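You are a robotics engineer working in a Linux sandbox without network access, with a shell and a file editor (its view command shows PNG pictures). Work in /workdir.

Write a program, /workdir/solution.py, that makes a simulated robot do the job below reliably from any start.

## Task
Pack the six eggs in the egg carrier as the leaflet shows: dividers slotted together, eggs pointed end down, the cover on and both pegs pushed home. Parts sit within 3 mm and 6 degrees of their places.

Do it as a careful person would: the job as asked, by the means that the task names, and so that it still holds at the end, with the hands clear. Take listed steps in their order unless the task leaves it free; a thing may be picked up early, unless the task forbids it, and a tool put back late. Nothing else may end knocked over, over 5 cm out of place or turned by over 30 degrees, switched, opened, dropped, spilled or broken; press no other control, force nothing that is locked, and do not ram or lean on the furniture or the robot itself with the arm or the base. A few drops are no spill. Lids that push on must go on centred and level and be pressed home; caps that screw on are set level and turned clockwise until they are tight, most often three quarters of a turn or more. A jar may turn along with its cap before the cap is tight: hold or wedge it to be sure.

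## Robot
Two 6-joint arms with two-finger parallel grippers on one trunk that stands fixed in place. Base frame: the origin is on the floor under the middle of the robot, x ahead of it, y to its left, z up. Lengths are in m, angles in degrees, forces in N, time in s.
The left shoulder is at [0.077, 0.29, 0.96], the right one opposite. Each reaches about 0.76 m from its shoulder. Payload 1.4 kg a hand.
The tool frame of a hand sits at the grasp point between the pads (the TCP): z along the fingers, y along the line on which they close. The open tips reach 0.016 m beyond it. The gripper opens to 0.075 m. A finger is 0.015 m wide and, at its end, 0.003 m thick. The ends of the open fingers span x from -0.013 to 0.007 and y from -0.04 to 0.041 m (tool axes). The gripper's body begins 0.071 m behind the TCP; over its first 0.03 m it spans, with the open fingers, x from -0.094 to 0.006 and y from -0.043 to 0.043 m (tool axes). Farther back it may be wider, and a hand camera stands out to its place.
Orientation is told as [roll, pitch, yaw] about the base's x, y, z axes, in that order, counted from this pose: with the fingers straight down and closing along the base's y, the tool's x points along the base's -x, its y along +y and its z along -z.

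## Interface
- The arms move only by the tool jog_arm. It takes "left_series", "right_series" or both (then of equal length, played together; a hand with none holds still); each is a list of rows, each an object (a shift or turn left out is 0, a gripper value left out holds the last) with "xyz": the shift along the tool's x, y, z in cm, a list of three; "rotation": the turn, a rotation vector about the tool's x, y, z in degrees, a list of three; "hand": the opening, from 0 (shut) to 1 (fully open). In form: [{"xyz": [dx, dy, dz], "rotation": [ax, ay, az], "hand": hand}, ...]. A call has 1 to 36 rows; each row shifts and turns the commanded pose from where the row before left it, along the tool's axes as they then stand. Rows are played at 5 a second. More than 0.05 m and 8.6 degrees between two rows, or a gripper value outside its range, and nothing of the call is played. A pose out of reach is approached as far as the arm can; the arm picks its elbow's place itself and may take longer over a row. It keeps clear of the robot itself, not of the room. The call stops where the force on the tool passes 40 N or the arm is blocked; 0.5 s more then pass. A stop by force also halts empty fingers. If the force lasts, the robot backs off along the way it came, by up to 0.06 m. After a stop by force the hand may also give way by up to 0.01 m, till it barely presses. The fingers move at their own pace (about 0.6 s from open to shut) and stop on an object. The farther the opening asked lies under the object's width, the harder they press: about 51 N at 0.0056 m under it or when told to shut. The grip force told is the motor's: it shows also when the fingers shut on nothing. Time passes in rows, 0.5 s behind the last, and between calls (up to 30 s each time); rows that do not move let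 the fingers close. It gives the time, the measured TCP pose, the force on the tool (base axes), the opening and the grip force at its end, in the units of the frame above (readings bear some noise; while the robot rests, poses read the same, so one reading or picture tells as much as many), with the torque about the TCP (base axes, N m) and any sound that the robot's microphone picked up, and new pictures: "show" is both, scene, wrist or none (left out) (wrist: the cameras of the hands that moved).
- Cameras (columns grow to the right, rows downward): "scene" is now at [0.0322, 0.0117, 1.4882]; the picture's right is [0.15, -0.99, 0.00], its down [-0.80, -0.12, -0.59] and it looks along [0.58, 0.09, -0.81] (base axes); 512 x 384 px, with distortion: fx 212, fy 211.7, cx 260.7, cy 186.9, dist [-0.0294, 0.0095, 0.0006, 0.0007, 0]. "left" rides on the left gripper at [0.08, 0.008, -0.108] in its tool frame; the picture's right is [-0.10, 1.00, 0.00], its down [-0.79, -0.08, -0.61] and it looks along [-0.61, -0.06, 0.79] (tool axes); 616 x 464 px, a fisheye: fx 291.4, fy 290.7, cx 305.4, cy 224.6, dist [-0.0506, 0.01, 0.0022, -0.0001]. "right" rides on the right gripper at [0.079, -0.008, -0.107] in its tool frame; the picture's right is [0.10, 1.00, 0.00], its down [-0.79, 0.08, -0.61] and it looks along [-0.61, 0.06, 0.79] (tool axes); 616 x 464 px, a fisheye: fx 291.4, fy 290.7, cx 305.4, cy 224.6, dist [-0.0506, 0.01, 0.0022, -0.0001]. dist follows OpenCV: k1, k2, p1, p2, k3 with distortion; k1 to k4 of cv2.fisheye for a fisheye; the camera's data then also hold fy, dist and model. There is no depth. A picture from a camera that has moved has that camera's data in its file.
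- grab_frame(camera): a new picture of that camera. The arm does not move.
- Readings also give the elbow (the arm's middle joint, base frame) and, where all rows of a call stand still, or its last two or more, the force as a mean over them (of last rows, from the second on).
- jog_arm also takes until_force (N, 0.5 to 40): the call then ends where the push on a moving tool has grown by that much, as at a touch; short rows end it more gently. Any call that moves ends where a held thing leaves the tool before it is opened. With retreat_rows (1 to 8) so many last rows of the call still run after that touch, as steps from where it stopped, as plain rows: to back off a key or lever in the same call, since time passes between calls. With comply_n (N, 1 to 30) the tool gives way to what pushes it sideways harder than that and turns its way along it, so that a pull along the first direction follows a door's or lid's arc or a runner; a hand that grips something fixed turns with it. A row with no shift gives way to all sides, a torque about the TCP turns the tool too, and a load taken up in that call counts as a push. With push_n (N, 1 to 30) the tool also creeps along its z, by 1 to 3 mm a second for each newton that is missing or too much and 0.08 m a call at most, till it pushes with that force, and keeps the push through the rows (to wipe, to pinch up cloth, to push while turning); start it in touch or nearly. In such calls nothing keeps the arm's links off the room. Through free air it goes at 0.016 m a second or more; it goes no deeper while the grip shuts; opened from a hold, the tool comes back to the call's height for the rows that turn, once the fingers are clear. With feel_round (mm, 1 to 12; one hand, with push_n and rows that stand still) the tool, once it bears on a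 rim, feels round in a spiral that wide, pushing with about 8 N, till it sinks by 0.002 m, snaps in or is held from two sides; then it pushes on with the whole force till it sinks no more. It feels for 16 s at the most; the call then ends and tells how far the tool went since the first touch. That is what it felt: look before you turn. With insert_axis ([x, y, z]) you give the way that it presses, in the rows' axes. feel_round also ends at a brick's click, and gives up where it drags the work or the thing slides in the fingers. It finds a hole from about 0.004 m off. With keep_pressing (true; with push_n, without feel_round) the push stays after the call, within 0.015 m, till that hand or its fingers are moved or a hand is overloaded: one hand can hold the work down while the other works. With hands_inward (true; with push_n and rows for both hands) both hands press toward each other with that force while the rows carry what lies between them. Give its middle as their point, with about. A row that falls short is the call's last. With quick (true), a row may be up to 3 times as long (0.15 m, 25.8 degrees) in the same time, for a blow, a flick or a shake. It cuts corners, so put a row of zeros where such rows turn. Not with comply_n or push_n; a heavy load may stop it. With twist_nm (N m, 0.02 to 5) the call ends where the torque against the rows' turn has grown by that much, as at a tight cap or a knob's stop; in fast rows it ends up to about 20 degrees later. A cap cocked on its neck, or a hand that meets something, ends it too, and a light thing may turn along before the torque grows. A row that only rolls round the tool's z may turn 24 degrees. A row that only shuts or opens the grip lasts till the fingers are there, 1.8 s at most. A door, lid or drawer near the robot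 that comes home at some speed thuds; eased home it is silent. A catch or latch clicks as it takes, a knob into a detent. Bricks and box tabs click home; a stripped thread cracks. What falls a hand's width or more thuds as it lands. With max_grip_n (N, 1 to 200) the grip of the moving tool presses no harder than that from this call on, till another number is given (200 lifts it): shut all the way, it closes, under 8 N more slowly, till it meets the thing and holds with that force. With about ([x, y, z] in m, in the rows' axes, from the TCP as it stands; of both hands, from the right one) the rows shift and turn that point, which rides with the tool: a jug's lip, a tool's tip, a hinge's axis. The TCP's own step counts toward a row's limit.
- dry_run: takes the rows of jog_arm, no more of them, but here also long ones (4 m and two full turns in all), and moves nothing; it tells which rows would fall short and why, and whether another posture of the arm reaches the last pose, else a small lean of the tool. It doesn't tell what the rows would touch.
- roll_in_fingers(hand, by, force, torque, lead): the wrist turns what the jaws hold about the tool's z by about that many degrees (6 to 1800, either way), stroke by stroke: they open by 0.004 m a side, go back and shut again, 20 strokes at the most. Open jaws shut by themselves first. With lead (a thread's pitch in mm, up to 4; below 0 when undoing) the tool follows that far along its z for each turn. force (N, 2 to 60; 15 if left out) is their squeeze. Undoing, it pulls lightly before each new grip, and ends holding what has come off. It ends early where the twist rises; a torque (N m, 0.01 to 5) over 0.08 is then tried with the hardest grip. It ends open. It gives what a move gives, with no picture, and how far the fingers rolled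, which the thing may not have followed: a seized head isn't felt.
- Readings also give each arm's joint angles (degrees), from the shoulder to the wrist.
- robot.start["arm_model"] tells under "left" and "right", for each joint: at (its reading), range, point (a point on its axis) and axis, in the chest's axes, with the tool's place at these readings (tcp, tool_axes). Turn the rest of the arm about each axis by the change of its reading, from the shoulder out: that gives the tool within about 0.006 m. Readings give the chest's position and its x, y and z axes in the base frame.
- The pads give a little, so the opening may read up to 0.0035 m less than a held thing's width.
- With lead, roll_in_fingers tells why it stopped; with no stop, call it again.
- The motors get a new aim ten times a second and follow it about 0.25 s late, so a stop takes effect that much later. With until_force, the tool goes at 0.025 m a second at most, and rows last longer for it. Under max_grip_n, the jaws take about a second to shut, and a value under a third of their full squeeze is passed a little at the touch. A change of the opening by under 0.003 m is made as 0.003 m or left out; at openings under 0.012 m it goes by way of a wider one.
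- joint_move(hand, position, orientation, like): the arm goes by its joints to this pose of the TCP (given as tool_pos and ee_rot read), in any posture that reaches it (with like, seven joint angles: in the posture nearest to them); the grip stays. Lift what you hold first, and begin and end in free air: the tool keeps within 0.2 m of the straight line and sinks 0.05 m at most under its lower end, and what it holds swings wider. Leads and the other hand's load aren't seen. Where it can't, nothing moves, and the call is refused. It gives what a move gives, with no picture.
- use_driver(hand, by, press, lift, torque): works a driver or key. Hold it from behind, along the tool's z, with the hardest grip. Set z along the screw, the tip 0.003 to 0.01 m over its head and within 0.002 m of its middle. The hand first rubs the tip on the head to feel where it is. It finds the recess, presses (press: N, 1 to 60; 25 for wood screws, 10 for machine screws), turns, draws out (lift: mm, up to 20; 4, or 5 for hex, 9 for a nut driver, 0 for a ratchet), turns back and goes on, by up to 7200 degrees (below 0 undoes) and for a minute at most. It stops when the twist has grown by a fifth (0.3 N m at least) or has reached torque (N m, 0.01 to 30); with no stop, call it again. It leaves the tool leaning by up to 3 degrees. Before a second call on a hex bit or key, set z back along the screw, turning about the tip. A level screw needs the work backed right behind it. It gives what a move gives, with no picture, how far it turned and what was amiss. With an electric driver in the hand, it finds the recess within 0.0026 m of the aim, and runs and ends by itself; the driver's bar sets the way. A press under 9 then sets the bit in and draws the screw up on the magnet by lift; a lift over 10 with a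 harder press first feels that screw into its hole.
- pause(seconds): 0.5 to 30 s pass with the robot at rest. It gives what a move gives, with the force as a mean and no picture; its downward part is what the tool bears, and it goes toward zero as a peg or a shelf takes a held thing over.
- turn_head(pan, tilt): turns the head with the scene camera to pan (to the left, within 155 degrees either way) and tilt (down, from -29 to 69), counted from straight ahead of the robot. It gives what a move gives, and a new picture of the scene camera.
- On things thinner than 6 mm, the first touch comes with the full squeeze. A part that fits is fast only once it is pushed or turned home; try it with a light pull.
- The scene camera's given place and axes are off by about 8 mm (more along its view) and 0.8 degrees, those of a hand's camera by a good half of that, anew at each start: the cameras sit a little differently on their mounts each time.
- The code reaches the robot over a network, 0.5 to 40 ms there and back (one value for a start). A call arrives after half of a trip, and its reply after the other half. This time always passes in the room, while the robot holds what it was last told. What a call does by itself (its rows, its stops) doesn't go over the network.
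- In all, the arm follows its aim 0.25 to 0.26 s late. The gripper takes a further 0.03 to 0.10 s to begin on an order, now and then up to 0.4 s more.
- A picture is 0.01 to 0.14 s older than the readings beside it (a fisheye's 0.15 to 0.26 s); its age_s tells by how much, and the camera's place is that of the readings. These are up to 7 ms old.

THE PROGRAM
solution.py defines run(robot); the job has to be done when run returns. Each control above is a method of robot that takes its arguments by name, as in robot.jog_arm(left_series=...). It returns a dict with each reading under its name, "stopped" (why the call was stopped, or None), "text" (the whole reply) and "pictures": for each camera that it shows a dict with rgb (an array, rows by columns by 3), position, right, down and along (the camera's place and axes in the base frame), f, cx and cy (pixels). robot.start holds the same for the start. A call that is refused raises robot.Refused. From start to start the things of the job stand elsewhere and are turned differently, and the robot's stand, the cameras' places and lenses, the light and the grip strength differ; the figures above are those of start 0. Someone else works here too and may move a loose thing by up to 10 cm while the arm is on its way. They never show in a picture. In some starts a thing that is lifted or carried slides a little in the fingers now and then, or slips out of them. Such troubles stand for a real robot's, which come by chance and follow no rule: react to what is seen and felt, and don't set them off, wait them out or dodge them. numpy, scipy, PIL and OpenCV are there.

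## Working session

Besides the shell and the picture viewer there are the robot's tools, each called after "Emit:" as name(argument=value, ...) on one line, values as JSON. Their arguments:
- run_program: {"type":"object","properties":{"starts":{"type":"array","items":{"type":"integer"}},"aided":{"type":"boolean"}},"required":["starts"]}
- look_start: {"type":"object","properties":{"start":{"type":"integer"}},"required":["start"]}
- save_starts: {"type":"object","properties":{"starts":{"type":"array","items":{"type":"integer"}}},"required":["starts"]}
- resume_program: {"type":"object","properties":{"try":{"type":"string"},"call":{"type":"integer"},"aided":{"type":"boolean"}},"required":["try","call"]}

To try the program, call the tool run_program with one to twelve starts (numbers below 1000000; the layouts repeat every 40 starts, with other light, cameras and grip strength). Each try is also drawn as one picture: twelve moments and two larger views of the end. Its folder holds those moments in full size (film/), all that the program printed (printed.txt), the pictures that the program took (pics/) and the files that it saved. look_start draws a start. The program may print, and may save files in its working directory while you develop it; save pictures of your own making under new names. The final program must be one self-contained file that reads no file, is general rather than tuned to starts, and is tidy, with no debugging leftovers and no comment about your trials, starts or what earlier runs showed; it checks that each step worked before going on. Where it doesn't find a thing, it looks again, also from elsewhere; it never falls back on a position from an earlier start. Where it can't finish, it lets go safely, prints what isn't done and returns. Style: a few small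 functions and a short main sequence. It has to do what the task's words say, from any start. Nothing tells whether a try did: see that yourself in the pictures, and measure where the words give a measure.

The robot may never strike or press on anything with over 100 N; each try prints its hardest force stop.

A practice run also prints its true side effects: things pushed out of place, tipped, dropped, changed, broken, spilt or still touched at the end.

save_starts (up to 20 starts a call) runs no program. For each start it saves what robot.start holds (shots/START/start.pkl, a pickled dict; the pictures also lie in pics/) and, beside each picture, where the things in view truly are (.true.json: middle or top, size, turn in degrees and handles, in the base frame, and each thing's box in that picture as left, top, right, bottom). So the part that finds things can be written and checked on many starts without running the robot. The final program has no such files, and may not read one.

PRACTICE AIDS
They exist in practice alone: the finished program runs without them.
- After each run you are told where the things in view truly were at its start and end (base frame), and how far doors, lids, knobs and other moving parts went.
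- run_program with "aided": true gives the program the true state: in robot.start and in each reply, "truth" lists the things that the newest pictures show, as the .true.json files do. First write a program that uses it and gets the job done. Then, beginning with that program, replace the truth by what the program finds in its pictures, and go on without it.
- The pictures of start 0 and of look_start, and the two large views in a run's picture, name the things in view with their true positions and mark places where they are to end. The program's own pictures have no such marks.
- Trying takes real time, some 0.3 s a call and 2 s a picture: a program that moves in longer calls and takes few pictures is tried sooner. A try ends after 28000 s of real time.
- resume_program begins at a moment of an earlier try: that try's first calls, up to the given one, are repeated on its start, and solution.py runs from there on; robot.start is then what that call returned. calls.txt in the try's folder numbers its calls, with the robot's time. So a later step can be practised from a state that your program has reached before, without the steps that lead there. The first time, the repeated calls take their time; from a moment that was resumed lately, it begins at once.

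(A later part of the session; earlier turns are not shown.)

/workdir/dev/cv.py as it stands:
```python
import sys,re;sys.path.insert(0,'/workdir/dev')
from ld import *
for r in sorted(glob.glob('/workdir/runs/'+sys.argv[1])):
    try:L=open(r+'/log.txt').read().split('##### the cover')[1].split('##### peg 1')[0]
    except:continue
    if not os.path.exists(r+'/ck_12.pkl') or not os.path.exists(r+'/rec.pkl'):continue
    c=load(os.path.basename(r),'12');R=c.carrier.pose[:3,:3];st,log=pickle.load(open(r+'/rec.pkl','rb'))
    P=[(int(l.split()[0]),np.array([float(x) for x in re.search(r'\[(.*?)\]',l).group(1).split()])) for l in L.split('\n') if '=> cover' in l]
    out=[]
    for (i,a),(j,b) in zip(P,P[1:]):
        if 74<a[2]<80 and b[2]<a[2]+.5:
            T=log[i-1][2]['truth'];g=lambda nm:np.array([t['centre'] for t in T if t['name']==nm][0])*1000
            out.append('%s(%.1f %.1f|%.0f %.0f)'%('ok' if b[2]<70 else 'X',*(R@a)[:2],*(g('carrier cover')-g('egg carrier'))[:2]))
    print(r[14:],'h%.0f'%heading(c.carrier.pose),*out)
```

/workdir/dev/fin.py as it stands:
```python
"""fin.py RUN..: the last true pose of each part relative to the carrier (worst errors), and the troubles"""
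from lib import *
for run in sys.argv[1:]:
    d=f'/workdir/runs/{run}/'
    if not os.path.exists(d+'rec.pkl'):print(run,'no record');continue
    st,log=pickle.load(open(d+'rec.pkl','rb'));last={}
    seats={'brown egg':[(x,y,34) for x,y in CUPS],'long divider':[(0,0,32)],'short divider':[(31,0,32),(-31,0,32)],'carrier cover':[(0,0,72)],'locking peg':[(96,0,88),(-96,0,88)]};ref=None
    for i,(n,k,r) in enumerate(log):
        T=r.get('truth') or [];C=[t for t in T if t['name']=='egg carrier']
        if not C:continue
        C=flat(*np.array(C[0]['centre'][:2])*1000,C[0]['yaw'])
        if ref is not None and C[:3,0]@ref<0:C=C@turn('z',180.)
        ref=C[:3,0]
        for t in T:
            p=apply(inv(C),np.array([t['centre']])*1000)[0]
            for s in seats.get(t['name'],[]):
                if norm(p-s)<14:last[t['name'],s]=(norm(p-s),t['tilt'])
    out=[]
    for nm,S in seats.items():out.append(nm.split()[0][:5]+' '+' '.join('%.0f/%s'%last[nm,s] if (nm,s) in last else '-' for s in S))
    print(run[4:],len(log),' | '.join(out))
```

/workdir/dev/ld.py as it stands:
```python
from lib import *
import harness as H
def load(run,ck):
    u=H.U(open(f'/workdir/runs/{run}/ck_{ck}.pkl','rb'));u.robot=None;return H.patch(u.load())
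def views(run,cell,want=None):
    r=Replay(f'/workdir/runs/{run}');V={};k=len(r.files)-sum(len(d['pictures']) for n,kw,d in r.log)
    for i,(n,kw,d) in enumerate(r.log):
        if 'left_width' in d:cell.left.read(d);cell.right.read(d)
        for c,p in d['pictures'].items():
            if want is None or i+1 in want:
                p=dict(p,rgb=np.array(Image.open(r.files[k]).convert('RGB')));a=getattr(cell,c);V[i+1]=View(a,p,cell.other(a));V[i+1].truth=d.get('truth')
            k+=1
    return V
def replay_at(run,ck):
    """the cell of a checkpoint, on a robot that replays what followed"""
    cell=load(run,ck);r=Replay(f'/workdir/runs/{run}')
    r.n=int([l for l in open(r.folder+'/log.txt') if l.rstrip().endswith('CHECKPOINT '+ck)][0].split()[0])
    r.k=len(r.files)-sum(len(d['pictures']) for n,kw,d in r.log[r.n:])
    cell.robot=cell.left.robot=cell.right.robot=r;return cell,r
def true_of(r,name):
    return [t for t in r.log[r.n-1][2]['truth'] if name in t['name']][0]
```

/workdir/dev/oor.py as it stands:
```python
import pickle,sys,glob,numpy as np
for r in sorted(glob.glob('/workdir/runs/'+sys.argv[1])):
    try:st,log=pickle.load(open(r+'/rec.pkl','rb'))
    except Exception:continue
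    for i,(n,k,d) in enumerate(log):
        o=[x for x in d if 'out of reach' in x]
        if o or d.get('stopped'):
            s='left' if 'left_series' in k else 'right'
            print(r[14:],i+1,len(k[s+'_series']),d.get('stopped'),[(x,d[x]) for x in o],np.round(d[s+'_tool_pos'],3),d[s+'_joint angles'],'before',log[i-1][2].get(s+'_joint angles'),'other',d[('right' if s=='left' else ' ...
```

```bash
cd /workdir; python3 dev/fin.py 050_start{0,7,8,9,10,11,12,13,14,15,18,19}; python3 dev/cv.py '050_*'; python3 dev/oor.py '050_*'
```

```text
start0 1903 brown 0/2 0/0 1/0 0/1 1/0 0/1 | long 0/0 | short 1/0 0/0 | carri 1/0 | locki 1/0 1/0
start7 1576 brown 1/0 1/1 0/0 0/1 0/1 0/1 | long 0/0 | short 1/0 1/0 | carri 1/0 | locki 0/0 0/0
start8 1401 brown 0/0 0/0 1/1 1/3 1/1 1/1 | long 0/0 | short 1/0 1/0 | carri 1/0 | locki 0/0 1/0
start9 1530 brown 0/1 0/0 0/1 0/0 0/1 0/0 | long 0/0 | short 1/0 0/0 | carri 1/0 | locki 1/0 1/0
start10 1526 brown 1/1 1/0 1/1 0/2 1/0 0/0 | long 0/0 | short 0/0 1/0 | carri 1/0 | locki 0/0 2/0
start11 1612 brown 0/3 1/1 0/1 1/2 1/0 1/0 | long 1/0 | short 1/0 1/0 | carri 2/0 | locki 0/0 1/0
start12 1667 brown 1/0 0/0 1/1 0/0 1/1 1/0 | long 0/0 | short 1/0 1/0 | carri 1/0 | locki 2/0 1/0
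start13 1612 brown 1/1 1/1 1/0 0/2 1/0 0/1 | long 0/0 | short 0/0 0/0 | carri 1/0 | locki 1/0 2/0
start14 1430 brown 1/0 1/0 1/1 0/1 1/0 0/0 | long 1/0 | short 1/0 1/0 | carri 1/0 | locki 0/0 1/0
start15 1547 brown 0/0 1/0 0/0 1/1 0/0 1/0 | long 1/0 | short 1/0 0/0 | carri 1/0 | locki 0/0 1/0
start18 1480 brown 0/0 0/0 0/0 0/0 1/0 1/0 | long 0/0 | short 0/0 0/0 | carri 1/0 | locki 1/0 1/0
start19 1494 brown 1/2 0/0 1/2 0/0 1/1 1/1 | long 1/0 | short 0/0 1/0 | carri 1/0 | locki 1/0 0/0
050_start0 h89 ok(-0.5 -0.3|-1 0)
050_start10 h-88 ok(-0.0 0.8|0 0)
050_start11 h90 ok(-0.0 -1.6|0 -1)
050_start12 h90 ok(0.4 -0.3|0 0)
050_start13 h90 ok(0.7 1.0|-1 0)
050_start14 h-89 ok(0.1 0.5|-1 0)
050_start15 h-90 ok(0.6 0.1|0 0)
050_start18 h90 ok(0.5 -0.7|-1 0)
050_start19 h88 ok(0.2 0.2|1 1)
050_start7 h90 ok(0.2 -0.3|-1 1)
050_start8 h89 ok(-0.1 -0.5|-1 -1)
050_start9 h89 ok(1.1 1.3|0 2)
050_start14 835 32 None [('left hand out of reach, approached as far as the arm can', 'row 27 (row 27: the arm would meet the other arm; short by 0.007 m and 0.0 degrees)')] [ 0.268 -0.195  0.882] [66.5, 54.1, 0.0, 48.3, 55.2, 87.7, -0.2] before [-30.8, -8.5, 0.0, 109.2, 69.8, 83.2, -28.7] other [0.2603, -0.3194, 0.988]
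050_start14 836 4 None [('left hand out of reach, approached as far as the arm can', 'row 1 (row 1: the arm would meet the other arm; short by 0.009 m and 0.0 degrees)')] [ 0.268 -0.195  0.882] [66.5, 54.1, 0.0, 48.3, 55.2, 87.7, -0.2] before [66.5, 54.1, 0.0, 48.3, 55.2, 87.7, -0.2] other [0.2602, -0.3194, 0.9879]
050_start19 1081 36 stopped in row 6 (left hand): the held thing left the tool; the commanded pose is now the measured one [] [0.269 0.475 0.862] [-45.8, 11.8, 0.0, 119.2, 49.0, 92.4, 51.8] before [-45.9, 17.3, 0.0, 124.2, 38.4, 92.2, 51.7] other [0.2596, -0.3209, 0.9928]
```

```bash
cd /workdir; cat dev/lg.sh; cat dev/harness.py; grep -n -E "FAILED|RECOVER|#####" runs/050_start0/log.txt | tail -12; dev/lg.sh 050_start0 1290 1520 | cut -c1-200 | head -80
```

```text
#!/bin/bash
# lg.sh run from [to]: the log between two call numbers
awk -v a=$2 -v b=${3:-99999} '$1+0>=a && $1+0<=b && $1 ~ /^[0-9]+$/' /workdir/runs/$1/log.txt | grep -v CHEAPEST | sed 's/  */ /g; s/-0\.0/0/g; s/0\.0/0/g' | cut -c1-140
"""Dev harness: runs the real code with logging, overlays and checkpoints."""
import lib,os,pickle,time,traceback,sys
from lib import *
from rec import Recorder
SH={k:getattr(lib,k) for k in('CARRIER','COVER','PEG','TRAY','EGG','LONG','SHORT','DECK','RACK','COVERED')}
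class P(pickle.Pickler):
    def persistent_id(s,o):
        if isinstance(o,Recorder):return 'robot'
        for k,v in SH.items():
            if o is v:return k
class U(pickle.Unpickler):
    robot=None
    def persistent_load(s,k):return s.robot if k=='robot' else SH[k]
R=None;depth=0;IM=[]
def n():return len(R.log)
LOG=None
def log(*a):
    global LOG
    if LOG is None:LOG=open('log.txt','w')
    print('%4d'%n(),'  '*depth,*a,file=LOG,flush=True)
def f3(v):return '['+' '.join('%.1f'%x for x in v)+']'
def note(*a):print(n(),*a)
def checkpoint(cell,name):
    with open(f'ck_{name}.pkl','wb') as f:P(f).dump(cell)
    log('CHECKPOINT',name)
def wrap(name,after=None,before=None,obj=lib):
    fn=getattr(obj,name)
    def w(*a,**k):
        global depth
        st=before(*a,**k) if before else None
        depth+=1
        try:r=fn(*a,**k)
        except Failed as e:
            depth-=1
            if not hasattr(e,'told'):e.told=1;log('FAILED in',name,':',e);note(STEP[0],'/',name,':',e)
            raise
        depth-=1
        if after:after(st,r,*a,**k)
        return r
    setattr(obj,name,w)
last={};STEP=['']
def instrument():
    loc=lib.locate
    def locate(view,thing,*a,**k):
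        r=loc(view,thing,*a,**k);last['score']=r;last['pose']=thing.pose;return r
    lib.locate=locate
    see=lib.see
    def see2(cell,view,thing,*a,**k):
        p=thing.pose
        try:return see(cell,view,thing,*a,**k)
        finally:
            t=thing.copy();t.pose=last['pose']
            log('see',view.arm.side[0],thing.name,'%.2f'%last['score'],'moved',f3(between(p,t.pose)))
            im=draw(view,[t],cell.things,sc=1.0,text='%d %s %.2f'%(n(),thing.name,last['score']))
            os.makedirs('dbg',exist_ok=True);Image.fromarray(im).save('dbg/%04d_%s_%s.jpg'%(n(),view.arm.side[0],thing.name),quality=88)
    lib.see=see2
    wrap('slide',lambda st,r,arm,goal,*a,**k:log('slide',arm.side[0],'%d calls'%(n()-st[0]),'way',f3(between(st[1],goal)[:3]),'err',f3(between(goal,arm.pose)),'lead',f3(arm.lead[:3])),lambda arm,*a,**k:(n(),arm.pose),lib.Arm)
    wrap('shut',lambda st,r,arm,*a,**k:log('shut',arm.side[0],'%.1f'%arm.width),None,lib.Arm)
    wrap('travel',lambda st,r,cell,arm,goal,*a,**k:log('travel',arm.side[0],f3(goal[:3,3]),'q',arm.joints.round()),None,lib.Cell)
    wrap('inspect',lambda st,r,cell,arm,t,*a,**k:log('=>',t.name,f3((inv(cell.carrier.pose)@t.pose)[:3,3]),'ypr',f3(Rotation.from_matrix((inv(cell.carrier.pose)@t.pose)[:3,:3]).as_euler('ZYX',degrees=True)),*(('grip',f3(t.local[:3,3])) if arm.held else ()),'F',f3(R.log[-3 if R.log[-2][0]=='grab_frame' else -2][2][arm.side+'_force'])))
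    wrap('leaning_eggs',lambda st,r,cell:(log('LEANING',[round(np.degrees(np.arccos(p[2,2])),1) for e,p in r]),r and note('leaning',[round(float(np.degrees(np.arccos(p[2,2]))),1) for e,p in r])))
    def fallen(st,r,views,egg,others,*a):
        T=[t for t in (R.log[-1][2].get('truth') or []) if 'brown' in t['name']]
        t=min(T,key=lambda t:norm(np.array(t['centre'])*1000-egg.middle)) if T else {}
        log('FALLEN %.2f'%r,f3(egg.middle),'tilt %.0f to %.0f'%(tilt(egg.pose),np.degrees(np.arctan2(egg.pose[1,2],egg.pose[0,2]))),'true',t.get('centre'),t.get('tilt'),t.get('yaw'))
        for i,v in enumerate(best_views(views,egg,others)[:2]):
            os.makedirs('dbg',exist_ok=True);Image.fromarray(draw(v,[egg],others,sc=1.0,text='%d fallen %.2f'%(n(),r))).save('dbg/%04d_%d_fallen.jpg'%(n(),i),quality=88)
    wrap('confirm_fallen',fallen)
    wrap('turn_egg',None,lambda cell,e:(log('TURN_EGG %.0f'%tilt(e.pose)),note('turn egg %.0f'%tilt(e.pose))))
    sl=lib.Arm.slide
    def quiet(*a,**k):
        global log
        E=[];last['E']=E;keep,log=log,lambda *a:E.append([float(x) for x in a[6][1:-1].split()]) if a[0]=='slide' else None
        try:return car(*a,**k)
        finally:log=keep
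    car=lib.carry;lib.carry=quiet
    wrap('carry',lambda st,r,cell,arm,goal:log('carry',arm.side[0],'%d calls'%(n()-st),'err',f3(between(goal,arm.pose)),*(('lo',f3(np.min(last['E'],0)[:3]),'hi',f3(np.max(last['E'],0)[:3])) if last['E'] else ())),lambda *a:n())
    for nm in('approach','put','refind','approve','push_peg_home','recover','bring_carrier','put_back','rake_peg'):
        if hasattr(lib,nm):wrap(nm,None,lambda *a,nm=nm,**k:log(nm.upper(),*[x.name for x in a if isinstance(x,Thing)]))
def patch(cell):
    if not hasattr(cell,'wall'):
        cell.wall,cell.setbacks,cell.random=cell.tray.middle[1]-TRAY_TO_WALL,0,np.random.default_rng(0)
        for a in cell.arms:a.rest=shift(260,420 if a.side=='left' else -320,990)@aimed(0,10);a.force=12
        for t in cell.things:t.origin=None
    if cell.cover.seated:cell.carrier.shape=COVERED
    return cell
def main(robot,body,resume=None):
    global R
    R=Recorder(robot);instrument();t=time.process_time()
    try:
        if resume:
            u=U(open(resume,'rb'));u.robot=R;cell=patch(u.load())
            cell.rack.shape=RACK;cell.things+=[d for d in cell.dividers if d not in cell.things and not cell.cover.seated]
            if not hasattr(cell,'deck'):cell.deck=Thing('deck',DECK,np.eye(4));cell.things.append(cell.deck)
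        else:cell=None
        body(R,cell)
    except Exception as e:traceback.print_exc(file=LOG);print("EXC",repr(e))
    finally:R.save();print('cpu %.0f'%(time.process_time()-t))
250: 696  ##### egg 3 of 6
282: 799  ##### egg 4 of 6
312: 902  ##### egg 5 of 6
341: 996  ##### egg 6 of 6
375:1104  ##### standing the eggs upright
383:1112  ##### the cover
418:1211  ##### peg 1 of 2
493:1391  ##### peg 2 of 2
508:1429    FAILED in approach : the fingers do not get round the peg
509:1429  RECOVER
661:1894  ##### checking the pegs
673:1902  ##### finish
1296 slide r 9 calls way [0.1 2.7 -9.2] err [0.6 1.7 0.6 0 -0.3 -0.1] lead [1.0 1.7 1.1]
1298 see r carrier 0.90 moved [0.4 1.0 0 0 0.1 0.3]
1298 => peg [-132.5 -0.7 81.2] ypr [-0.3 0 -0.3] grip [7.0 16.0 27.4] F [0.2 0 0.4]
1307 slide r 9 calls way [-1.0 11.5 -0.5] err [0 -4.5 -0.3 -1.2 0.1 0.3] lead [3.5 8.0 1.3]
1309 see r carrier 0.88 moved [0.5 1.8 0.6 0.3 0.1 0.1]
1309 => peg [-127.6 -0.2 80] ypr [0.3 1.5 0] grip [6.9 16.0 27.4] F [0.5 -1.6 0.3]
1311 slide r 1 calls way [-1.5 -3.6 0.1] err [-1.1 -0.6 -0.3 -0.2 0.3 -0.1] lead [0.7 0.4 0.2]
1314 slide r 3 calls way [1.1 -1.4 10] err [0.2 -0.4 0.6 -0.1 0.1 -0.1] lead [1.7 1.5 2.0]
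1316 see r carrier 0.91 moved [4.1 -3.0 -0.3 -0.2 -0.1 -0.2]
1316 see r peg 0.88 moved [-0.4 0.1 0.3 0 0 0.1]
1316 => peg [-133.1 2.8 90.9] ypr [0.1 -0.2 0.3] grip [7.2 16.0 27.0] F [-0.6 0.4 -0.4]
1323 slide r 7 calls way [3.3 -1.9 -1.3] err [-0.5 -0.2 -0.2 0 0.2 0.2] lead [0.6 0.6 -1.8]
1325 see r carrier 0.91 moved [0.7 0.1 -0.2 -0.1 0 0.1]
1325 => peg [-135.6 -0.9 89.3] ypr [0 -0.1 0.2] grip [7.2 16.0 27.0] F [-1.3 -0.2 0.7]
1330 slide r 5 calls way [-0.3 2.6 -9.4] err [-0.1 0.5 -0.2 0.1 0.1 -0.2] lead [-0.5 1.5 -3.3]
1332 see r carrier 0.89 moved [0.8 0.8 -0.6 0.1 0.1 0.2]
1332 => peg [-133.3 -1.1 80.5] ypr [-0.2 0 0] grip [7.2 16.0 27.0] F [-0.8 -0.4 0.4]
1342 slide r 10 calls way [-0.2 12.3 -0.6] err [1.6 -0.3 -0.4 0.2 -0.2 -0.2] lead [-1.4 5.2 0.1]
1344 see r carrier 0.87 moved [2.0 0.1 0.7 0.2 -0.1 0]
1344 => peg [-120.7 -1.9 79.3] ypr [-0.1 0 -0.2] grip [7.2 16.0 27.0] F [0.3 0.1 -0.5]
1347 slide r 3 calls way [-1.0 9.7 0.7] err [0.1 0 -0.6 -0.4 0 0] lead [-1.3 7.9 0.4]
1349 see r carrier 0.84 moved [0.1 1.2 0 0 0.2 0]
1349 => peg [-112.6 -2.2 79.1] ypr [0.1 0.4 -0.3] grip [7.2 16.0 27.0] F [-0.7 -2.4 -1.1]
1358 slide r 7 calls way [0 0 45.0] err [-0.2 -0.5 -0.1 0.1 0 0] lead [0.4 1.8 2.0]
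1360 see r carrier 0.85 moved [4.3 -1.6 -0.1 -0.1 -0.4 0.1]
1360 see r peg 0.79 moved [-2.5 1.2 -1.1 0.1 -0.1 -3.1]
1360 => peg [-113.4 -0.8 78.2] ypr [-3.2 0.5 -0.6] F [0.3 0.3 -1.6]
1360 PUSH_PEG_HOME peg
1360 APPROACH carrier
1361 travel r [337.4 -66.5 898.5] q [ 35. 29. 87. 65. 0. -41.]
1363 see r carrier 0.84 moved [-0.1 -1.4 -0.9 0.2 0.4 0]
1370 slide r 7 calls way [1.6 -0.2 -31.2] err [-0.4 -0.1 0.2 0.2 0 0.2] lead [-1.0 0.4 -3.7]
1372 see r carrier 0.84 moved [-0.3 0.5 0.4 0.1 0 0.1]
1377 slide r 5 calls way [0.2 0.6 -21.9] err [0.4 0.3 0.2 -0.1 0.1 0.1] lead [-0.4 0.8 -3.3]
1379 see r carrier 0.81 moved [-0.4 0.1 -0.6 -0.1 0.1 0]
1380 shut r 27.3
1389 slide r 7 calls way [0 0 45.0] err [0.6 -0.3 -0.3 0.1 -0.1 0] lead [1.6 1.2 2.6]
1389 APPROVE peg
1391 see r carrier 0.86 moved [0.2 -2.5 0.7 -0.1 0 0.2]
1391 see r peg 0.84 moved [0.9 0.2 -0.5 0 0 0]
1391 => peg [-95.8 -0.9 77.5] ypr [0 0 0] F [0.6 1.0 -1.1]
1391 CHECKPOINT 14
1391 ##### peg 2 of 2
1391 RAKE_PEG peg
1391 APPROACH peg
1392 travel r [646.1 -51.0 855.1] q [23. 55. 62. 12. -0. -6.]
1394 see r peg 0.83 moved [0.9 -0.4 -0.6 0.1 0 0]
1395 travel r [716.7 -40.5 809.1] q [ 23. 71. 59. -12. 8. 74.]
1397 see r peg 0.89 moved [-1.9 3.4 -0.4 0.4 0.6 0]
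1403 slide r 6 calls way [10.6 10.6 -22.3] err [-0.2 -0.8 0 -0.1 0 0] lead [0.1 1.3 -3.3]
1405 see r peg 0.89 moved [-2.3 1.7 0.9 0.1 0 0]
1409 slide r 4 calls way [6.1 7.5 -15.5] err [0.1 -0.1 -0.3 0.2 0.2 0.1] lead [-0.1 1.4 -3.9]
1411 see r peg 0.84 moved [-0.8 0.3 0.2 0 0 0]
1418 slide r 7 calls way [-1.2 0.4 -0.5] err [1.8 -1.0 2.9 0.1 -0.1 -0.1] lead [1.1 2.6 3.0]
1420 see r peg 0.82 moved [0.8 -0.9 0.2 0.1 0 0]
1427 slide r 7 calls way [0.2 -1.2 -1.8] err [1.8 -0.1 3.2 0.2 -0.4 0] lead [0 0.8 -2.2]
1429 see r peg 0.83 moved [0.5 -1.2 -0.4 0.1 0 0]
1429 FAILED in approach : the fingers do not get round the peg
1429 RECOVER
1435 slide r 5 calls way [-15.0 -9.4 29.2] err [0.3 -0.1 0.5 0 0.1 -0.1] lead [2.1 1.2 5.8]
1435 RAKE_PEG peg
1435 APPROACH peg
1436 travel r [643.5 -48.7 855.0] q [23. 56. 63. 12. -0. -5.]
1438 see r peg 0.78 moved [1.8 -2.2 0.7 0 0 0]
1439 travel r [716.6 -38.7 810.4] q [ 23. 71. 59. -12. 8. 74.]
1441 see r peg 0.89 moved [0.2 3.4 -2.0 0.2 -0.3 0]
1448 slide r 7 calls way [12.0 9.3 -26.1] err [-0.8 -0.2 -1.6 0 0.1 0.2] lead [-0.2 1.9 -3.8]
1450 see r peg 0.91 moved [-2.1 0.9 1.0 0 0 0.1]
1460 slide r 10 calls way [6.9 6.4 -13.5] err [-1.0 -0.6 -2.0 -0.2 0.1 0.1] lead [2.5 2.6 6.3]
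1462 see r peg 0.85 moved [0.1 -0.7 0.6 0 0 0]
1465 slide r 3 calls way [1.2 -0.1 3.2] err [0.1 0.1 0.5 0 0.1 0] lead [2.7 2.1 7.5]
1467 see r peg 0.81 moved [0.3 -0.6 0 0 0 0]
1475 slide r 8 calls way [0 0 -22.0] err [2.0 0.8 4.2 0.4 -1.0 0.1] lead [-3.0 -1.5 -7.0]
1492 slide r 17 calls way [-74.2 -29.9 0] err [0.3 0.3 -0.2 0 0 0] lead [1.8 2.7 5.4]
1501 slide r 7 calls way [0 0 45.0] err [0.1 0.5 -0.9 0 0 0.2] lead [1.2 1.6 4.3]
1501 REFIND peg
1502 travel r [530.7 -44.4 938.2] q [ 31. 42. 61. 48. -15. -29.]
1505 travel r [576.7 -117.1 918.5] q [17. 45. 59. 45. 14. 17.]
1507 RAKE_PEG peg
1507 APPROACH peg
```

```bash
cd /workdir; dev/lg.sh 050_start13 950 1030 | cut -c1-200 | head -60; echo ------; dev/lg.sh 050_start14 815 860 | cut -c1-200 | head -40; echo -----; dev/lg.sh 050_start19 1060 1130 | cut -c1-200 | head -50
```

```text
 952 slide r 10 calls way [1.5 0.2 -13.8] err [0.2 -0.9 -0.6 -0.3 0.1 0] lead [2.2 2.0 5.5]
 954 see r carrier 0.83 moved [1.2 -0.6 -0.1 0.1 -0.1 -0.1]
 954 => egg [-61.8 -30 38.9] ypr [-67.2 0.2 -0.3] grip [11.4 0.1 37.7] F [-0.3 -0.4 -0.9]
 962 slide r 8 calls way [0.9 -0.3 -20.9] err [-0.1 0.2 -0.4 -0.1 0 0] lead [0.9 -0.8 -0.3]
 964 see r carrier 0.84 moved [-0.4 -0.2 -0.5 -0.1 0 0]
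 964 => egg [-61.5 -31.2 18.0] ypr [-67.5 0 0] grip [11.4 0 37.7] F [-0.8 -1.0 1.1]
 974 slide r 10 calls way [-0.3 -0.4 -12.1] err [0.8 0.2 0.2 0.1 -0.2 0.2] lead [-2.9 -2.5 -1.1]
 976 see r carrier 0.80 moved [0.1 -0.1 -0.1 0.1 0 0]
 976 => egg [-61.6 -31.8 6.3] ypr [-67.2 -0.1 -0.1] grip [11.4 0 37.7] F [-0.3 0 0.1]
 985 slide r 7 calls way [0 0 45.0] err [1.1 1.4 2.2 0.3 -0.4 0.1] lead [-1.2 0.4 2.5]
 985 APPROVE egg
 987 see r carrier 0.85 moved [-0.7 0.8 0.4 -0.1 0 0]
 987 see r egg 0.28 moved [-0.5 0.2 -0.3 0 0 0]
 987 FAILED in inspect : the egg is not where it was
 988 travel r [331.2 35.3 900.6] q [ 54. 26. 91. 44. -20. -45.]
 990 see r carrier 0.87 moved [-0.7 -0.2 0.6 0 0 0]
 990 see r egg 0.91 moved [0.4 -0.2 -0.7 0 0 0]
 990 => egg [-61.9 -32.6 5.7] ypr [-67.3 -0.1 -0.1] F [0.9 0.7 0.7]
 990 CHECKPOINT 10
 990 ##### egg 6 of 6
 990 APPROACH egg
 991 travel r [460.6 -230.6 833.4] q [ 11. 26. 107. 24. -1. -1.]
 993 see r egg 0.87 moved [0 2.2 -1.0 0.1 -0.2 -0.2]
 999 slide r 6 calls way [5.4 2.5 -28.8] err [0.5 -0.3 1.7 0.3 -0.1 0] lead [-1.2 -1.8 -1.9]
1001 see r egg 0.83 moved [0.3 0.3 0 0 0 0]
1012 slide r 11 calls way [4.0 1.3 -22.7] err [-0.5 -0.5 0.5 -0.1 -0.1 0] lead [-0.4 0 1.4]
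1014 see r egg 0.89 moved [0 1.2 0.5 0 0 0]
1020 slide r 6 calls way [0.7 1.8 0.2] err [0.2 -0.2 0.6 0.2 0 -0.1] lead [-2.4 0.3 -2.7]
1022 see r egg 0.88 moved [-0.5 0.3 -0.4 0 0 0]
1024 shut r 41.5
1027 slide r 3 calls way [0 0 18.0] err [2.2 -0.3 0.1 0.1 -0.3 -0.1] lead [-0.5 -0.1 5.4]
1027 PUT
------
 820 slide r 8 calls way [-0.5 0.9 -10.9] err [0.2 0.4 0.3 -0.1 0.1 0.1] lead [-0.9 -0.7 -0.1]
 822 see r carrier 0.92 moved [-0.5 0.2 0 0.1 -0.1 0.1]
 822 => egg [-0.3 -30.3 6.5] ypr [164.9 0.1 0] grip [10.8 -0.1 38.4] F [-0.9 -1.0 -0.4]
 831 slide r 7 calls way [0 0 45.0] err [0.4 0.9 -0.1 0 0 0] lead [1.0 2.7 5.0]
 831 APPROVE egg
 833 see r carrier 0.92 moved [0.2 0 0.4 -0.3 0.2 -0.3]
 833 see r egg 0.85 moved [-0.4 -0.9 -0.3 0 -0.1 0]
 833 => egg [0.1 -30.4 6.1] ypr [164.9 0 -0.2] F [0.4 -0.2 0]
 833 CHECKPOINT 9
 833 ##### egg 5 of 6
 833 APPROACH egg
 834 travel r [260 -320 990] q [ -5. -15. 115. 70. 1. 5.]
 835 FAILED in travel : the left arm was stopped: it can go no farther
 835 RECOVER
 835 APPROACH egg
 836 FAILED in travel : the left arm was stopped: it can go no farther
 836 RECOVER
 836 APPROACH egg
 837 travel l [260 420 990] q [ 31. -8. 110. 69. -7. -28.]
 838 travel r [242.1 -242.4 835.3] q [ 11. -14. 151. 31. 19. 59.]
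 840 see r egg 0.79 moved [-0.5 5.3 0.3 0.2 0.7 -0.3]
 846 slide r 6 calls way [2.1 11.3 -26.3] err [0.7 0.2 -0.5 -0.2 0 0.1] lead [1.4 0.2 -0.4]
 848 see r egg 0.78 moved [-0.6 0.8 0 0 0 0]
 858 slide r 10 calls way [-0.1 4.5 -20.7] err [-0.2 0.4 0 0 0.2 0.1] lead [2.5 0.8 1.5]
 860 see r egg 0.82 moved [-0.1 -1.1 0.8 0 0 0]
-----
1063 slide l 7 calls way [0.2 3.1 -26.4] err [-1.2 -0.3 -0.8 -0.1 0.1 0] lead [-2.3 1.7 0.4]
1065 see l cover 0.83 moved [-0.4 1.2 -0.4 0.2 0.1 0.2]
1070 slide l 5 calls way [0.8 1.3 -21.6] err [0.4 0.2 0.2 0 0 0.1] lead [-1.6 -1.5 1.5]
1072 see l cover 0.85 moved [1.0 -0.9 -0.1 0.1 0 -0.2]
1074 shut l 17.7
1080 slide l 6 calls way [0 0 25.0] err [-0.7 -0.5 -0.6 0 0.2 0.1] lead [2.1 1.4 6.6]
1080 PUT
1081 RECOVER
1082 shut l 0
1091 slide l 7 calls way [0 0 45.0] err [0.2 -1.1 -0.1 -0.1 0.2 -0.1] lead [0.4 1.7 3.4]
1091 REFIND cover
1092 travel l [238.6 466.8 947.8] q [ 41. -5. 116. 61. -4. -32.]
1095 travel l [265.4 432.2 975.0] q [ 35. -6. 111. 68. 8. 43.]
1097 APPROACH cover
1098 travel l [274.5 472.3 846.0] q [ 45. 14. 120. 46. 2. 54.]
1100 see l cover 0.84 moved [0.8 1.1 -0.5 0.2 0.1 0.3]
1108 slide l 8 calls way [-0.5 1.0 -31.7] err [-0.6 0.3 -0.9 -0.1 0.2 0.1] lead [0.1 0.8 -0.8]
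1110 see l cover 0.83 moved [0.3 0.3 -0.2 0.2 0 -0.2]
1121 slide l 11 calls way [0.7 0 -21.3] err [0.5 0.1 -1.1 0 0.1 -0.2] lead [0.6 0.3 1.5]
1123 see l cover 0.86 moved [0.8 -0.9 -0.6 -0.1 -0.2 -0.2]
1125 shut l 17.7
```

```bash
cd /workdir; cat src/10_geometry.py src/20_shapes.py
```

```text
"""Packs six eggs in the egg carrier: dividers, eggs, cover, pegs.

Lengths are in mm and angles in degrees. A pose is a 4 x 4 matrix in the base frame.
"""
from itertools import product

import cv2
import numpy as np
from scipy.optimize import least_squares
from scipy.sparse.csgraph import dijkstra
from scipy.spatial.transform import Rotation

TABLE, TABLE_EDGE = 740.0, 180.0        # the height of the table top, and the least x of its front edge


class Failed(Exception):
    """A step that could not be done."""


class Lost(Failed):
    """A thing is not where it was believed to be."""

    def __init__(self, thing):
        super().__init__(f"the {thing.name} is not where it was")
        self.thing = thing.original


# ---------------------------------------------------------------- poses

def shift(x=0.0, y=0.0, z=0.0):
    """Pose(s) shifted by x, y, z."""
    offset = np.stack(np.broadcast_arrays(x, y, z), -1)
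    pose = np.tile(np.eye(4), offset.shape[:-1] + (1, 1))
    pose[..., :3, 3] = offset
    return pose


def turn(axis, angle):
    """Pose(s) turned about the axis "x", "y" or "z"."""
    i, j = {"x": (1, 2), "y": (2, 0), "z": (0, 1)}[axis]
    angle = np.radians(angle)
    pose = np.tile(np.eye(4), angle.shape + (1, 1))
    pose[..., i, i] = pose[..., j, j] = np.cos(angle)
    pose[..., j, i], pose[..., i, j] = np.sin(angle), -np.sin(angle)
    return pose


def to_pose(step):
    """Pose of a shift and a rotation vector."""
    pose = shift(*step[:3])
    pose[:3, :3] = Rotation.from_rotvec(step[3:], degrees=True).as_matrix()
    return pose


def to_step(pose):
    """Shift and rotation vector of a pose."""
    return np.r_[pose[:3, 3], Rotation.from_matrix(pose[:3, :3]).as_rotvec(degrees=True)]


def nudged(pose, step):
    """The pose shifted and turned in place by a step that is given in base axes."""
    result = to_pose(np.r_[0, 0, 0, step[3:]]) @ pose
    result[:3, 3] = pose[:3, 3] + step[:3]
    return result


def between(a, b):
    """The step(s) that nudge pose(s) a into pose(s) b."""
    turned = Rotation.from_matrix((b @ inv(a))[..., :3, :3]).as_rotvec(degrees=True)
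    return np.concatenate([b[..., :3, 3] - a[..., :3, 3], turned], -1)


def apply(pose, points):
    """Points carried by pose(s)."""
    return points @ np.swapaxes(pose[..., :3, :3], -1, -2) + pose[..., None, :3, 3]


def heading(pose):
    return np.degrees(np.arctan2(pose[..., 1, 0], pose[..., 0, 0]))


def tilt(pose):
    return np.degrees(np.arccos(np.clip(pose[..., 2, 2], -1, 1)))


def flat(x, y, yaw=0.0, height=0.0):
    """Pose(s) lying level on the table."""
    return shift(x, y, TABLE + height) @ turn("z", yaw)


inv, norm = np.linalg.inv, np.linalg.norm
DOWN = turn("y", 180.0)


def options(*ranges):
    """Every combination of the ranges' values, as one array for each range."""
    return np.array(list(product(*ranges)), float).T


def aimed(yaw, pitch, roll=0.0):
    """Tool orientation(s): fingers down, the camera behind them seen along the yaw, then pitched forward."""
    return turn("z", yaw) @ turn("y", -np.asarray(pitch)) @ turn("x", roll) @ DOWN


# ---------------------------------------------------------------- kinematics

UPPER_ARM, FOREARM, WRIST, TOOL = 264.0, (245.0, 60.0), 74.0, shift(44.0, 0.0, 166.5)


def links(root, q):
    """Poses of the elbow, the wrist and the tool for joints q = (pan, shoulder, elbow, pitch, roll, spin)."""
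    pan, shoulder, elbow, pitch, roll, spin = np.moveaxis(q, -1, 0)
    a = shift(*root) @ turn("z", pan) @ shift(20.0) @ turn("y", shoulder) @ shift(z=UPPER_ARM)
    b = a @ turn("y", elbow - 90) @ shift(FOREARM[0], 0.0, FOREARM[1])
    c = b @ turn("y", pitch - 90) @ shift(z=-WRIST) @ turn("x", roll) @ turn("z", spin) @ DOWN @ TOOL
    return a, b, c


def forward(root, q):
    return links(root, q)[2]


def inverse(root, tool):
    """Joints for tool pose(s), and the reach that is left (below 0: too far, the arm stops short)."""
    wrist = tool @ inv(DOWN @ TOOL)
    x, y, z = np.moveaxis(wrist[..., :3, 3] - root, -1, 0)
    pan = np.degrees(np.arctan2(y, x))
    local = turn("z", -pan) @ wrist
    lean = np.arctan2(local[..., 0, 2], local[..., 2, 2])
    roll = np.arcsin(np.clip(-local[..., 1, 2], -1, 1))
    spin = np.arctan2(local[..., 1, 0], local[..., 1, 1])
    out, up = np.hypot(x, y) - 20 + WRIST * np.sin(lean), z + WRIST * np.cos(lean)
    fore, crank = np.hypot(*FOREARM), np.arctan2(*FOREARM[::-1])
    spare = UPPER_ARM + fore - np.hypot(out, up)
    span = np.minimum(np.hypot(out, up), UPPER_ARM + fore - 2.5)
    bend = np.arccos(np.clip((span ** 2 - UPPER_ARM ** 2 - fore ** 2) / (2 * UPPER_ARM * fore), -1, 1))
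    shoulder = np.arccos(np.clip(up / span, -1, 1)) - np.arctan2(fore * np.sin(bend), UPPER_ARM + fore * np.cos(bend))
    elbow = bend + crank
    angles = np.degrees([shoulder, elbow, lean + np.pi - shoulder - elbow, roll, spin])
    return np.stack([pan, *angles], -1), spare


# ---------------------------------------------------------------- shapes

# Mean and spread of (log red/green, log green/blue, log green), relative to the table top.
COLOURS = {
    "wood": ((0.125, 0.22, -0.3), (0.06, 0.095, 0.9)),
    "egg": ((0.29, 0.27, -0.4), (0.07, 0.10, 0.7)),
    "red": ((0.75, 0.0, -1.0), (0.25, 0.20, 1.0)),
    "brown": ((0.27, 0.04, -1.0), (0.12, 0.11, 0.6)),
    "dark": ((0.05, -0.04, -1.1), (0.30, 0.14, 0.55)),
}


def along(line, spacing):
    """Evenly spaced points on a polyline, and its direction at each."""
    points, directions = [], []
    for a, b in zip(np.array(line[:-1], float), np.array(line[1:], float)):
        count = max(1, round(norm(b - a) / spacing))
        points.append(a + (np.arange(count)[:, None] + 0.5) / count * (b - a))
        directions.append(np.tile((b - a) / norm(b - a), (count, 1)))
    return np.concatenate(points), np.concatenate(directions)


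def mirrored(items, signs=((1, 1), (1, -1), (-1, 1), (-1, -1))):
    """Polylines or boxes (pairs of corners) together with their mirror images in x and y."""
    return [np.array(item, float) * (sx, sy, 1) for item in items for sx, sy in signs]


def circle(x, y, z, radius):
    return [(x + radius * np.cos(a), y + radius * np.sin(a), z) for a in np.linspace(0, 2 * np.pi, 21)]


def block(x, y, bottom, top):
    """The edges of one quarter of a centred box."""
    return [[(0, y, z), (x, y, z), (x, 0, z)] for z in (bottom, top)] + [[(x, y, bottom), (x, y, top)]]


class Shape:
    """A part's edges, and boxes that fill it. The origin is the middle of its underside."""

    rounding = 0.0

    def __init__(self, colour, lines, boxes, spacing=4.0, symmetry=180):
        self.colour, self.lines, self.symmetry = colour, lines, symmetry
        self.points, self.directions = map(np.concatenate, zip(*(along(line, spacing) for line in lines)))
        self.boxes = np.unique(np.sort(np.array(boxes, float), axis=1), axis=0)
        self.middle = (self.points.min(0) + self.points.max(0)) / 2
        self.radius = norm(self.points[:, :2], axis=1).max()

    def edges(self, eye):
        return self.points, self.directions


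class EggShape:
    """An egg standing on its pointed end; its only edge is its outline."""

    colour, symmetry, rounding, radius, middle = "egg", 0, 21.5, 21.5, np.array([0.0, 0.0, 29.0])
    boxes = np.array([[(0.0, 0.0, 23.0), (0.0, 0.0, 34.5)]])

    def __init__(self):
        polar, around = np.arccos(np.linspace(-0.999, 0.999, 3000)), np.arange(3000) * np.pi * (3 - 5 ** 0.5)
        self.points = self.surface(polar, around)
        normals = np.cross(self.surface(polar, around + 1e-4) - self.points,
                           self.surface(polar + 1e-4, around) - self.points)
        self.normals = normals / norm(normals, axis=1, keepdims=True)

    @staticmethod
    def surface(polar, around):
        radius = 21.45 * np.sin(polar) ** 0.87 * (1 - 0.08 * np.cos(polar))
        return np.stack([radius * np.cos(around), radius * np.sin(around), 28 * (1 - np.cos(polar))], -1)

    def edges(self, eye):
        rays = (self.points - eye) / norm(self.points - eye, axis=1, keepdims=True)
        grazing = np.abs((rays * self.normals).sum(1)) < 0.03
        return self.points[grazing], np.cross(self.normals[grazing], rays[grazing])


class PegShape(Shape):
    """A peg with its tip along x. The head's edges are rounded, so where they show depends on the eye."""

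    centre, half, fillet = np.array([-16.0, 0.0, 10.0]), np.array([9.0, 7.0, 10.0]), 2.2

    def __init__(self):
        (x, y, z), inset = self.half - self.fillet, self.half - 0.3 * self.fillet
        shank = [[(-7, 6.1, height), (18, 6.1, height), (25, 3.5, height), (25, 0, height)] for height in (0, 7)]
        lines = [line + self.centre for line in mirrored(block(x, y, -z, z))] + mirrored(shank, ((1, 1), (1, -1)))
        boxes = [(self.centre - inset, self.centre + inset), ((-8, -6, 0), (18, 6, 7)), ((18, -3.5, 0), (25, 3.5, 7))]
        super().__init__("red", lines, boxes, 2.0, 360)

    def edges(self, eye):
        outward = np.sign(self.points - self.centre) * (1 - np.abs(self.directions)) / 2 ** 0.5
        grazing = np.cross(self.directions, self.points - eye)
        grazing /= norm(grazing, axis=1, keepdims=True)
        lean = (grazing * outward).sum(1, keepdims=True)
        bulge = np.where(np.abs(lean) > 0.707, grazing * np.sign(lean), outward)
        return self.points + self.fillet * bulge * (self.points[:, :1] < -7), self.directions


def divider_shape(half):
    ends = [[(half, 1.5, z), (half, 1.5, 23.5 - z)] for z in (1.5, 3)]
    return Shape("dark", mirrored(block(half, 1.5, 0, 23.5) + ends), [((-half, -1.5, 0), (half, 1.5, 23.5))])


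def rack_shape(slots):
    """The rack with dividers standing in the given slots."""
    lines = mirrored(block(44.4, 71.7, 0, 7.4)) + [circle(0, y, 8, 3) for y in (-66, 66)]
    boxes = [((-44.4, -71.7, 0), (44.4, 71.7, 7.4))]
    for y, side in product((-50, 0, 50), (-1, 1)):
        lines += [[(-44.4, y + side * edge, 16.9), (44.4, y + side * edge, 16.9)] for edge in (3.6, 6.6)]
        boxes += [((-44.4, y + side * 3.6, 0), (44.4, y + side * 6.6, 16.9))]
    for shape, place in slots:
        lines += [apply(place, line) for line in shape.lines]
        boxes += list(apply(place, shape.boxes))
    return Shape("dark", lines, boxes, symmetry=360)


EGG_SEAT = 6.0          # the height of an egg's tip in a cup
EGG_PIVOT = 21.8        # the point over its tip that an egg turns about when it leans in a cup
SLOT_PLAY = 11.0        # how far a divider can lean in the rack
TRAY_TO_WALL = 350.0    # the side wall stands that far to the right of the tray
TRAY_CUPS = [(x, y) for x in (-75, 0, 75) for y in (-37.5, 37.5)]
CUPS = [(x, y) for x in (-62, 0, 62) for y in (-31, 31)]
CARRIER = Shape(
    "wood",
    mirrored([[(0, 69.2, 44), (102.4, 69.2, 44), (102.4, 14, 44)], [(0, 69.2, 0), (102.4, 69.2, 0), (102.4, 0, 0)],
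              [(102.4, 69.2, 0), (102.4, 69.2, 44)], [(38, 62.1, 44), (93.1, 62.1, 44), (93.1, 14, 44)],
              [(38, 62, 20), (93, 62, 20), (93, 8, 20)]] + [[(0, 62.1, z), (24, 62.1, z)] for z in (20, 44)]
             + [[(x, 14, 44), (x, 14, 96), (x, 9, 102), (x, 0, 102)] for x in (93, 103)]
             + [[(x, 0, 77.3), (x, 7, 77.3), (x, 7, 88.4), (x, 0, 88.4)] for x in (93, 103)])
    + [circle(x, y, 20, 17.5) for x, y in CUPS],
    mirrored([((-102.4, -69.2, 0), (102.4, 69.2, 20)), ((-102.4, 62, 0), (102.4, 69.2, 44)),
              ((93, -69.2, 0), (102.4, 69.2, 44)), ((93, -14, 44), (103, 14, 77.3)), ((93, 7, 44), (103, 14, 96)),
              ((93, -9, 88.4), (103, 9, 102))]))
COVER = Shape(
    "wood",
    mirrored(block(125.5, 69.2, 27, 34)
             + [[(0, 8, 55.5), (44.3, 8, 55.5), (44.3, 0, 55.5)], [(44.3, 8, 38), (44.3, 8, 53.5)],
                [(91.5, 0, 34), (91.5, 15.5, 34), (104.5, 15.5, 34), (104.5, 0, 34)],
                [(0, 68.9, 0), (102.4, 68.9, 0), (102.4, 68.9, 27)]]),
    mirrored([((-125.5, -69.2, 27), (125.5, 69.2, 34)), ((-44.3, -8, 34), (44.3, 8, 55.5)),
              ((-102.4, 62, 0), (102.4, 68.9, 27))]))
TRAY = Shape("brown", mirrored(block(110, 70, 0, 15)), [((-110, -70, 0), (110, 70, 15))])
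DECK = Shape("dark", mirrored(block(163, 400, 700, 864)), [((-163, -400, 700), (163, 400, 864))])
EGG, PEG, LONG, SHORT = EggShape(), PegShape(), divider_shape(92), divider_shape(61)
RACK_SLOTS = [(LONG, shift(0, -50, 8)), (SHORT, shift(0, 0, 8)), (SHORT, shift(0, 50, 8))]
RACK, FULL_RACK = rack_shape([]), rack_shape(RACK_SLOTS)

# Where the parts belong, relative to the carrier.
DIVIDER_SEATS = [shift(z=20.0), shift(31, 0, 20) @ turn("z", 90.0), shift(-31, 0, 20) @ turn("z", 90.0)]
EGG_SEATS = [shift(x, y, EGG_SEAT) for x, y in CUPS]
COVER_SEAT = shift(z=44.0)
PEG_SEATS = [shift(96, 0, 78) @ turn("z", 180.0), shift(-96, 0, 78)]

# With the cover on, the carrier is told by the cover's edges.
COVERED = Shape("wood", [apply(COVER_SEAT, line) for line in COVER.lines],
                [*CARRIER.boxes, *apply(COVER_SEAT, COVER.boxes), ((-93, -62.5, 20), (93, 62.5, 71))])

# A finger's outer front edge and inner rear edge in the tool frame, with y counted from its pad.
FINGER_FRONT = [(6, 3.1, 14.5), (6, 5.4, 2), (6, 7.6, -11), (6, 14.7, -28), (6, 21.4, -44)]
FINGER_REAR = [(-7.1, 0.3, 14.5), (-15.4, 0.2, 5), (-24.6, 0.6, -5), (-33.6, 1.3, -15), (-42.7, 1.9, -25)]


def finger_surface(sections):
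    """Points on a stretch of finger whose cross sections are given as (z, x of the rear edge, thickness)."""
    rings = [[(6, 0, z), (6, thick, z), (rear, thick, z), (rear, 0, z)]
             for z, rear, thick in [sections[0], *along(sections, 7.5)[0]]]
    return np.concatenate([np.r_[ring, along(ring[1:3], 9)[0], along(ring[2:], 9)[0]] for ring in rings])


BLADE = finger_surface([(15.6, -8.5, 3), (14.5, -8.5, 3.1), (2, -18.2, 5.4), (-11, -30, 7.6), (-28, -45.5, 14.7)])
HEEL = finger_surface([(-28, -46, 15.5), (-36, -55, 20), (-43, -70, 23), (-47.5, -93, 28), (-70, -93, 28)])


def finger(points, width, sign):
    return (np.asarray(points, float) + (0, width / 2, 0)) * (1, sign, 1)


def fingers(width):
    return [finger(part, width, sign) for part in (BLADE, HEEL) for sign in (1, -1)]


class Thing:
    """A part. It stands on the table, or moves with its bearer: a hand or another part."""

    def __init__(self, name, shape, pose, bearer=None):
        self.name, self.shape, self.bearer, self.local = name, shape, bearer, pose
        self.original, self.seated, self.origin = self, False, None

    @property
    def pose(self):
        return self.local if self.bearer is None else self.bearer.pose @ self.local

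    @pose.setter
    def pose(self, pose):
        self.local = pose if self.bearer is None else inv(self.bearer.pose) @ pose

    def ride(self, bearer):
        pose, self.bearer = self.pose, bearer
        self.pose = pose

    def copy(self, move=np.eye(4)):
        """A stand-in to try out another pose with."""
        twin = Thing(self.name, self.shape, move @ self.pose)
        twin.original = self.original
        return twin

    @property
    def middle(self):
        return apply(self.pose, self.shape.middle[None])[0]

    def distance(self, points):
        """How far each point is from the part."""
        local = apply(inv(self.pose), points)[..., None, :]
        outside = np.maximum(self.shape.boxes[:, 0] - local, local - self.shape.boxes[:, 1])
        return (norm(np.maximum(outside, 0), axis=-1) + np.minimum(outside.max(-1), 0)).min(-1) - self.shape.rounding

    def hides(self, points, eye):
        """Which points cannot be seen from the eye for this part."""
        local, eye = apply(inv(self.pose), points)[:, None], apply(inv(self.pose), eye[None])
        grow = 0.95 * self.shape.rounding - 0.2
        near = (self.shape.boxes[:, 0] - grow - local) / (eye - local + 1e-9)
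        far = (self.shape.boxes[:, 1] + grow - local) / (eye - local + 1e-9)
        enter, leave = np.minimum(near, far).max(2), np.maximum(near, far).min(2)
        return ((enter < leave) & (leave > 0) & (enter < 1)).any(1)
```

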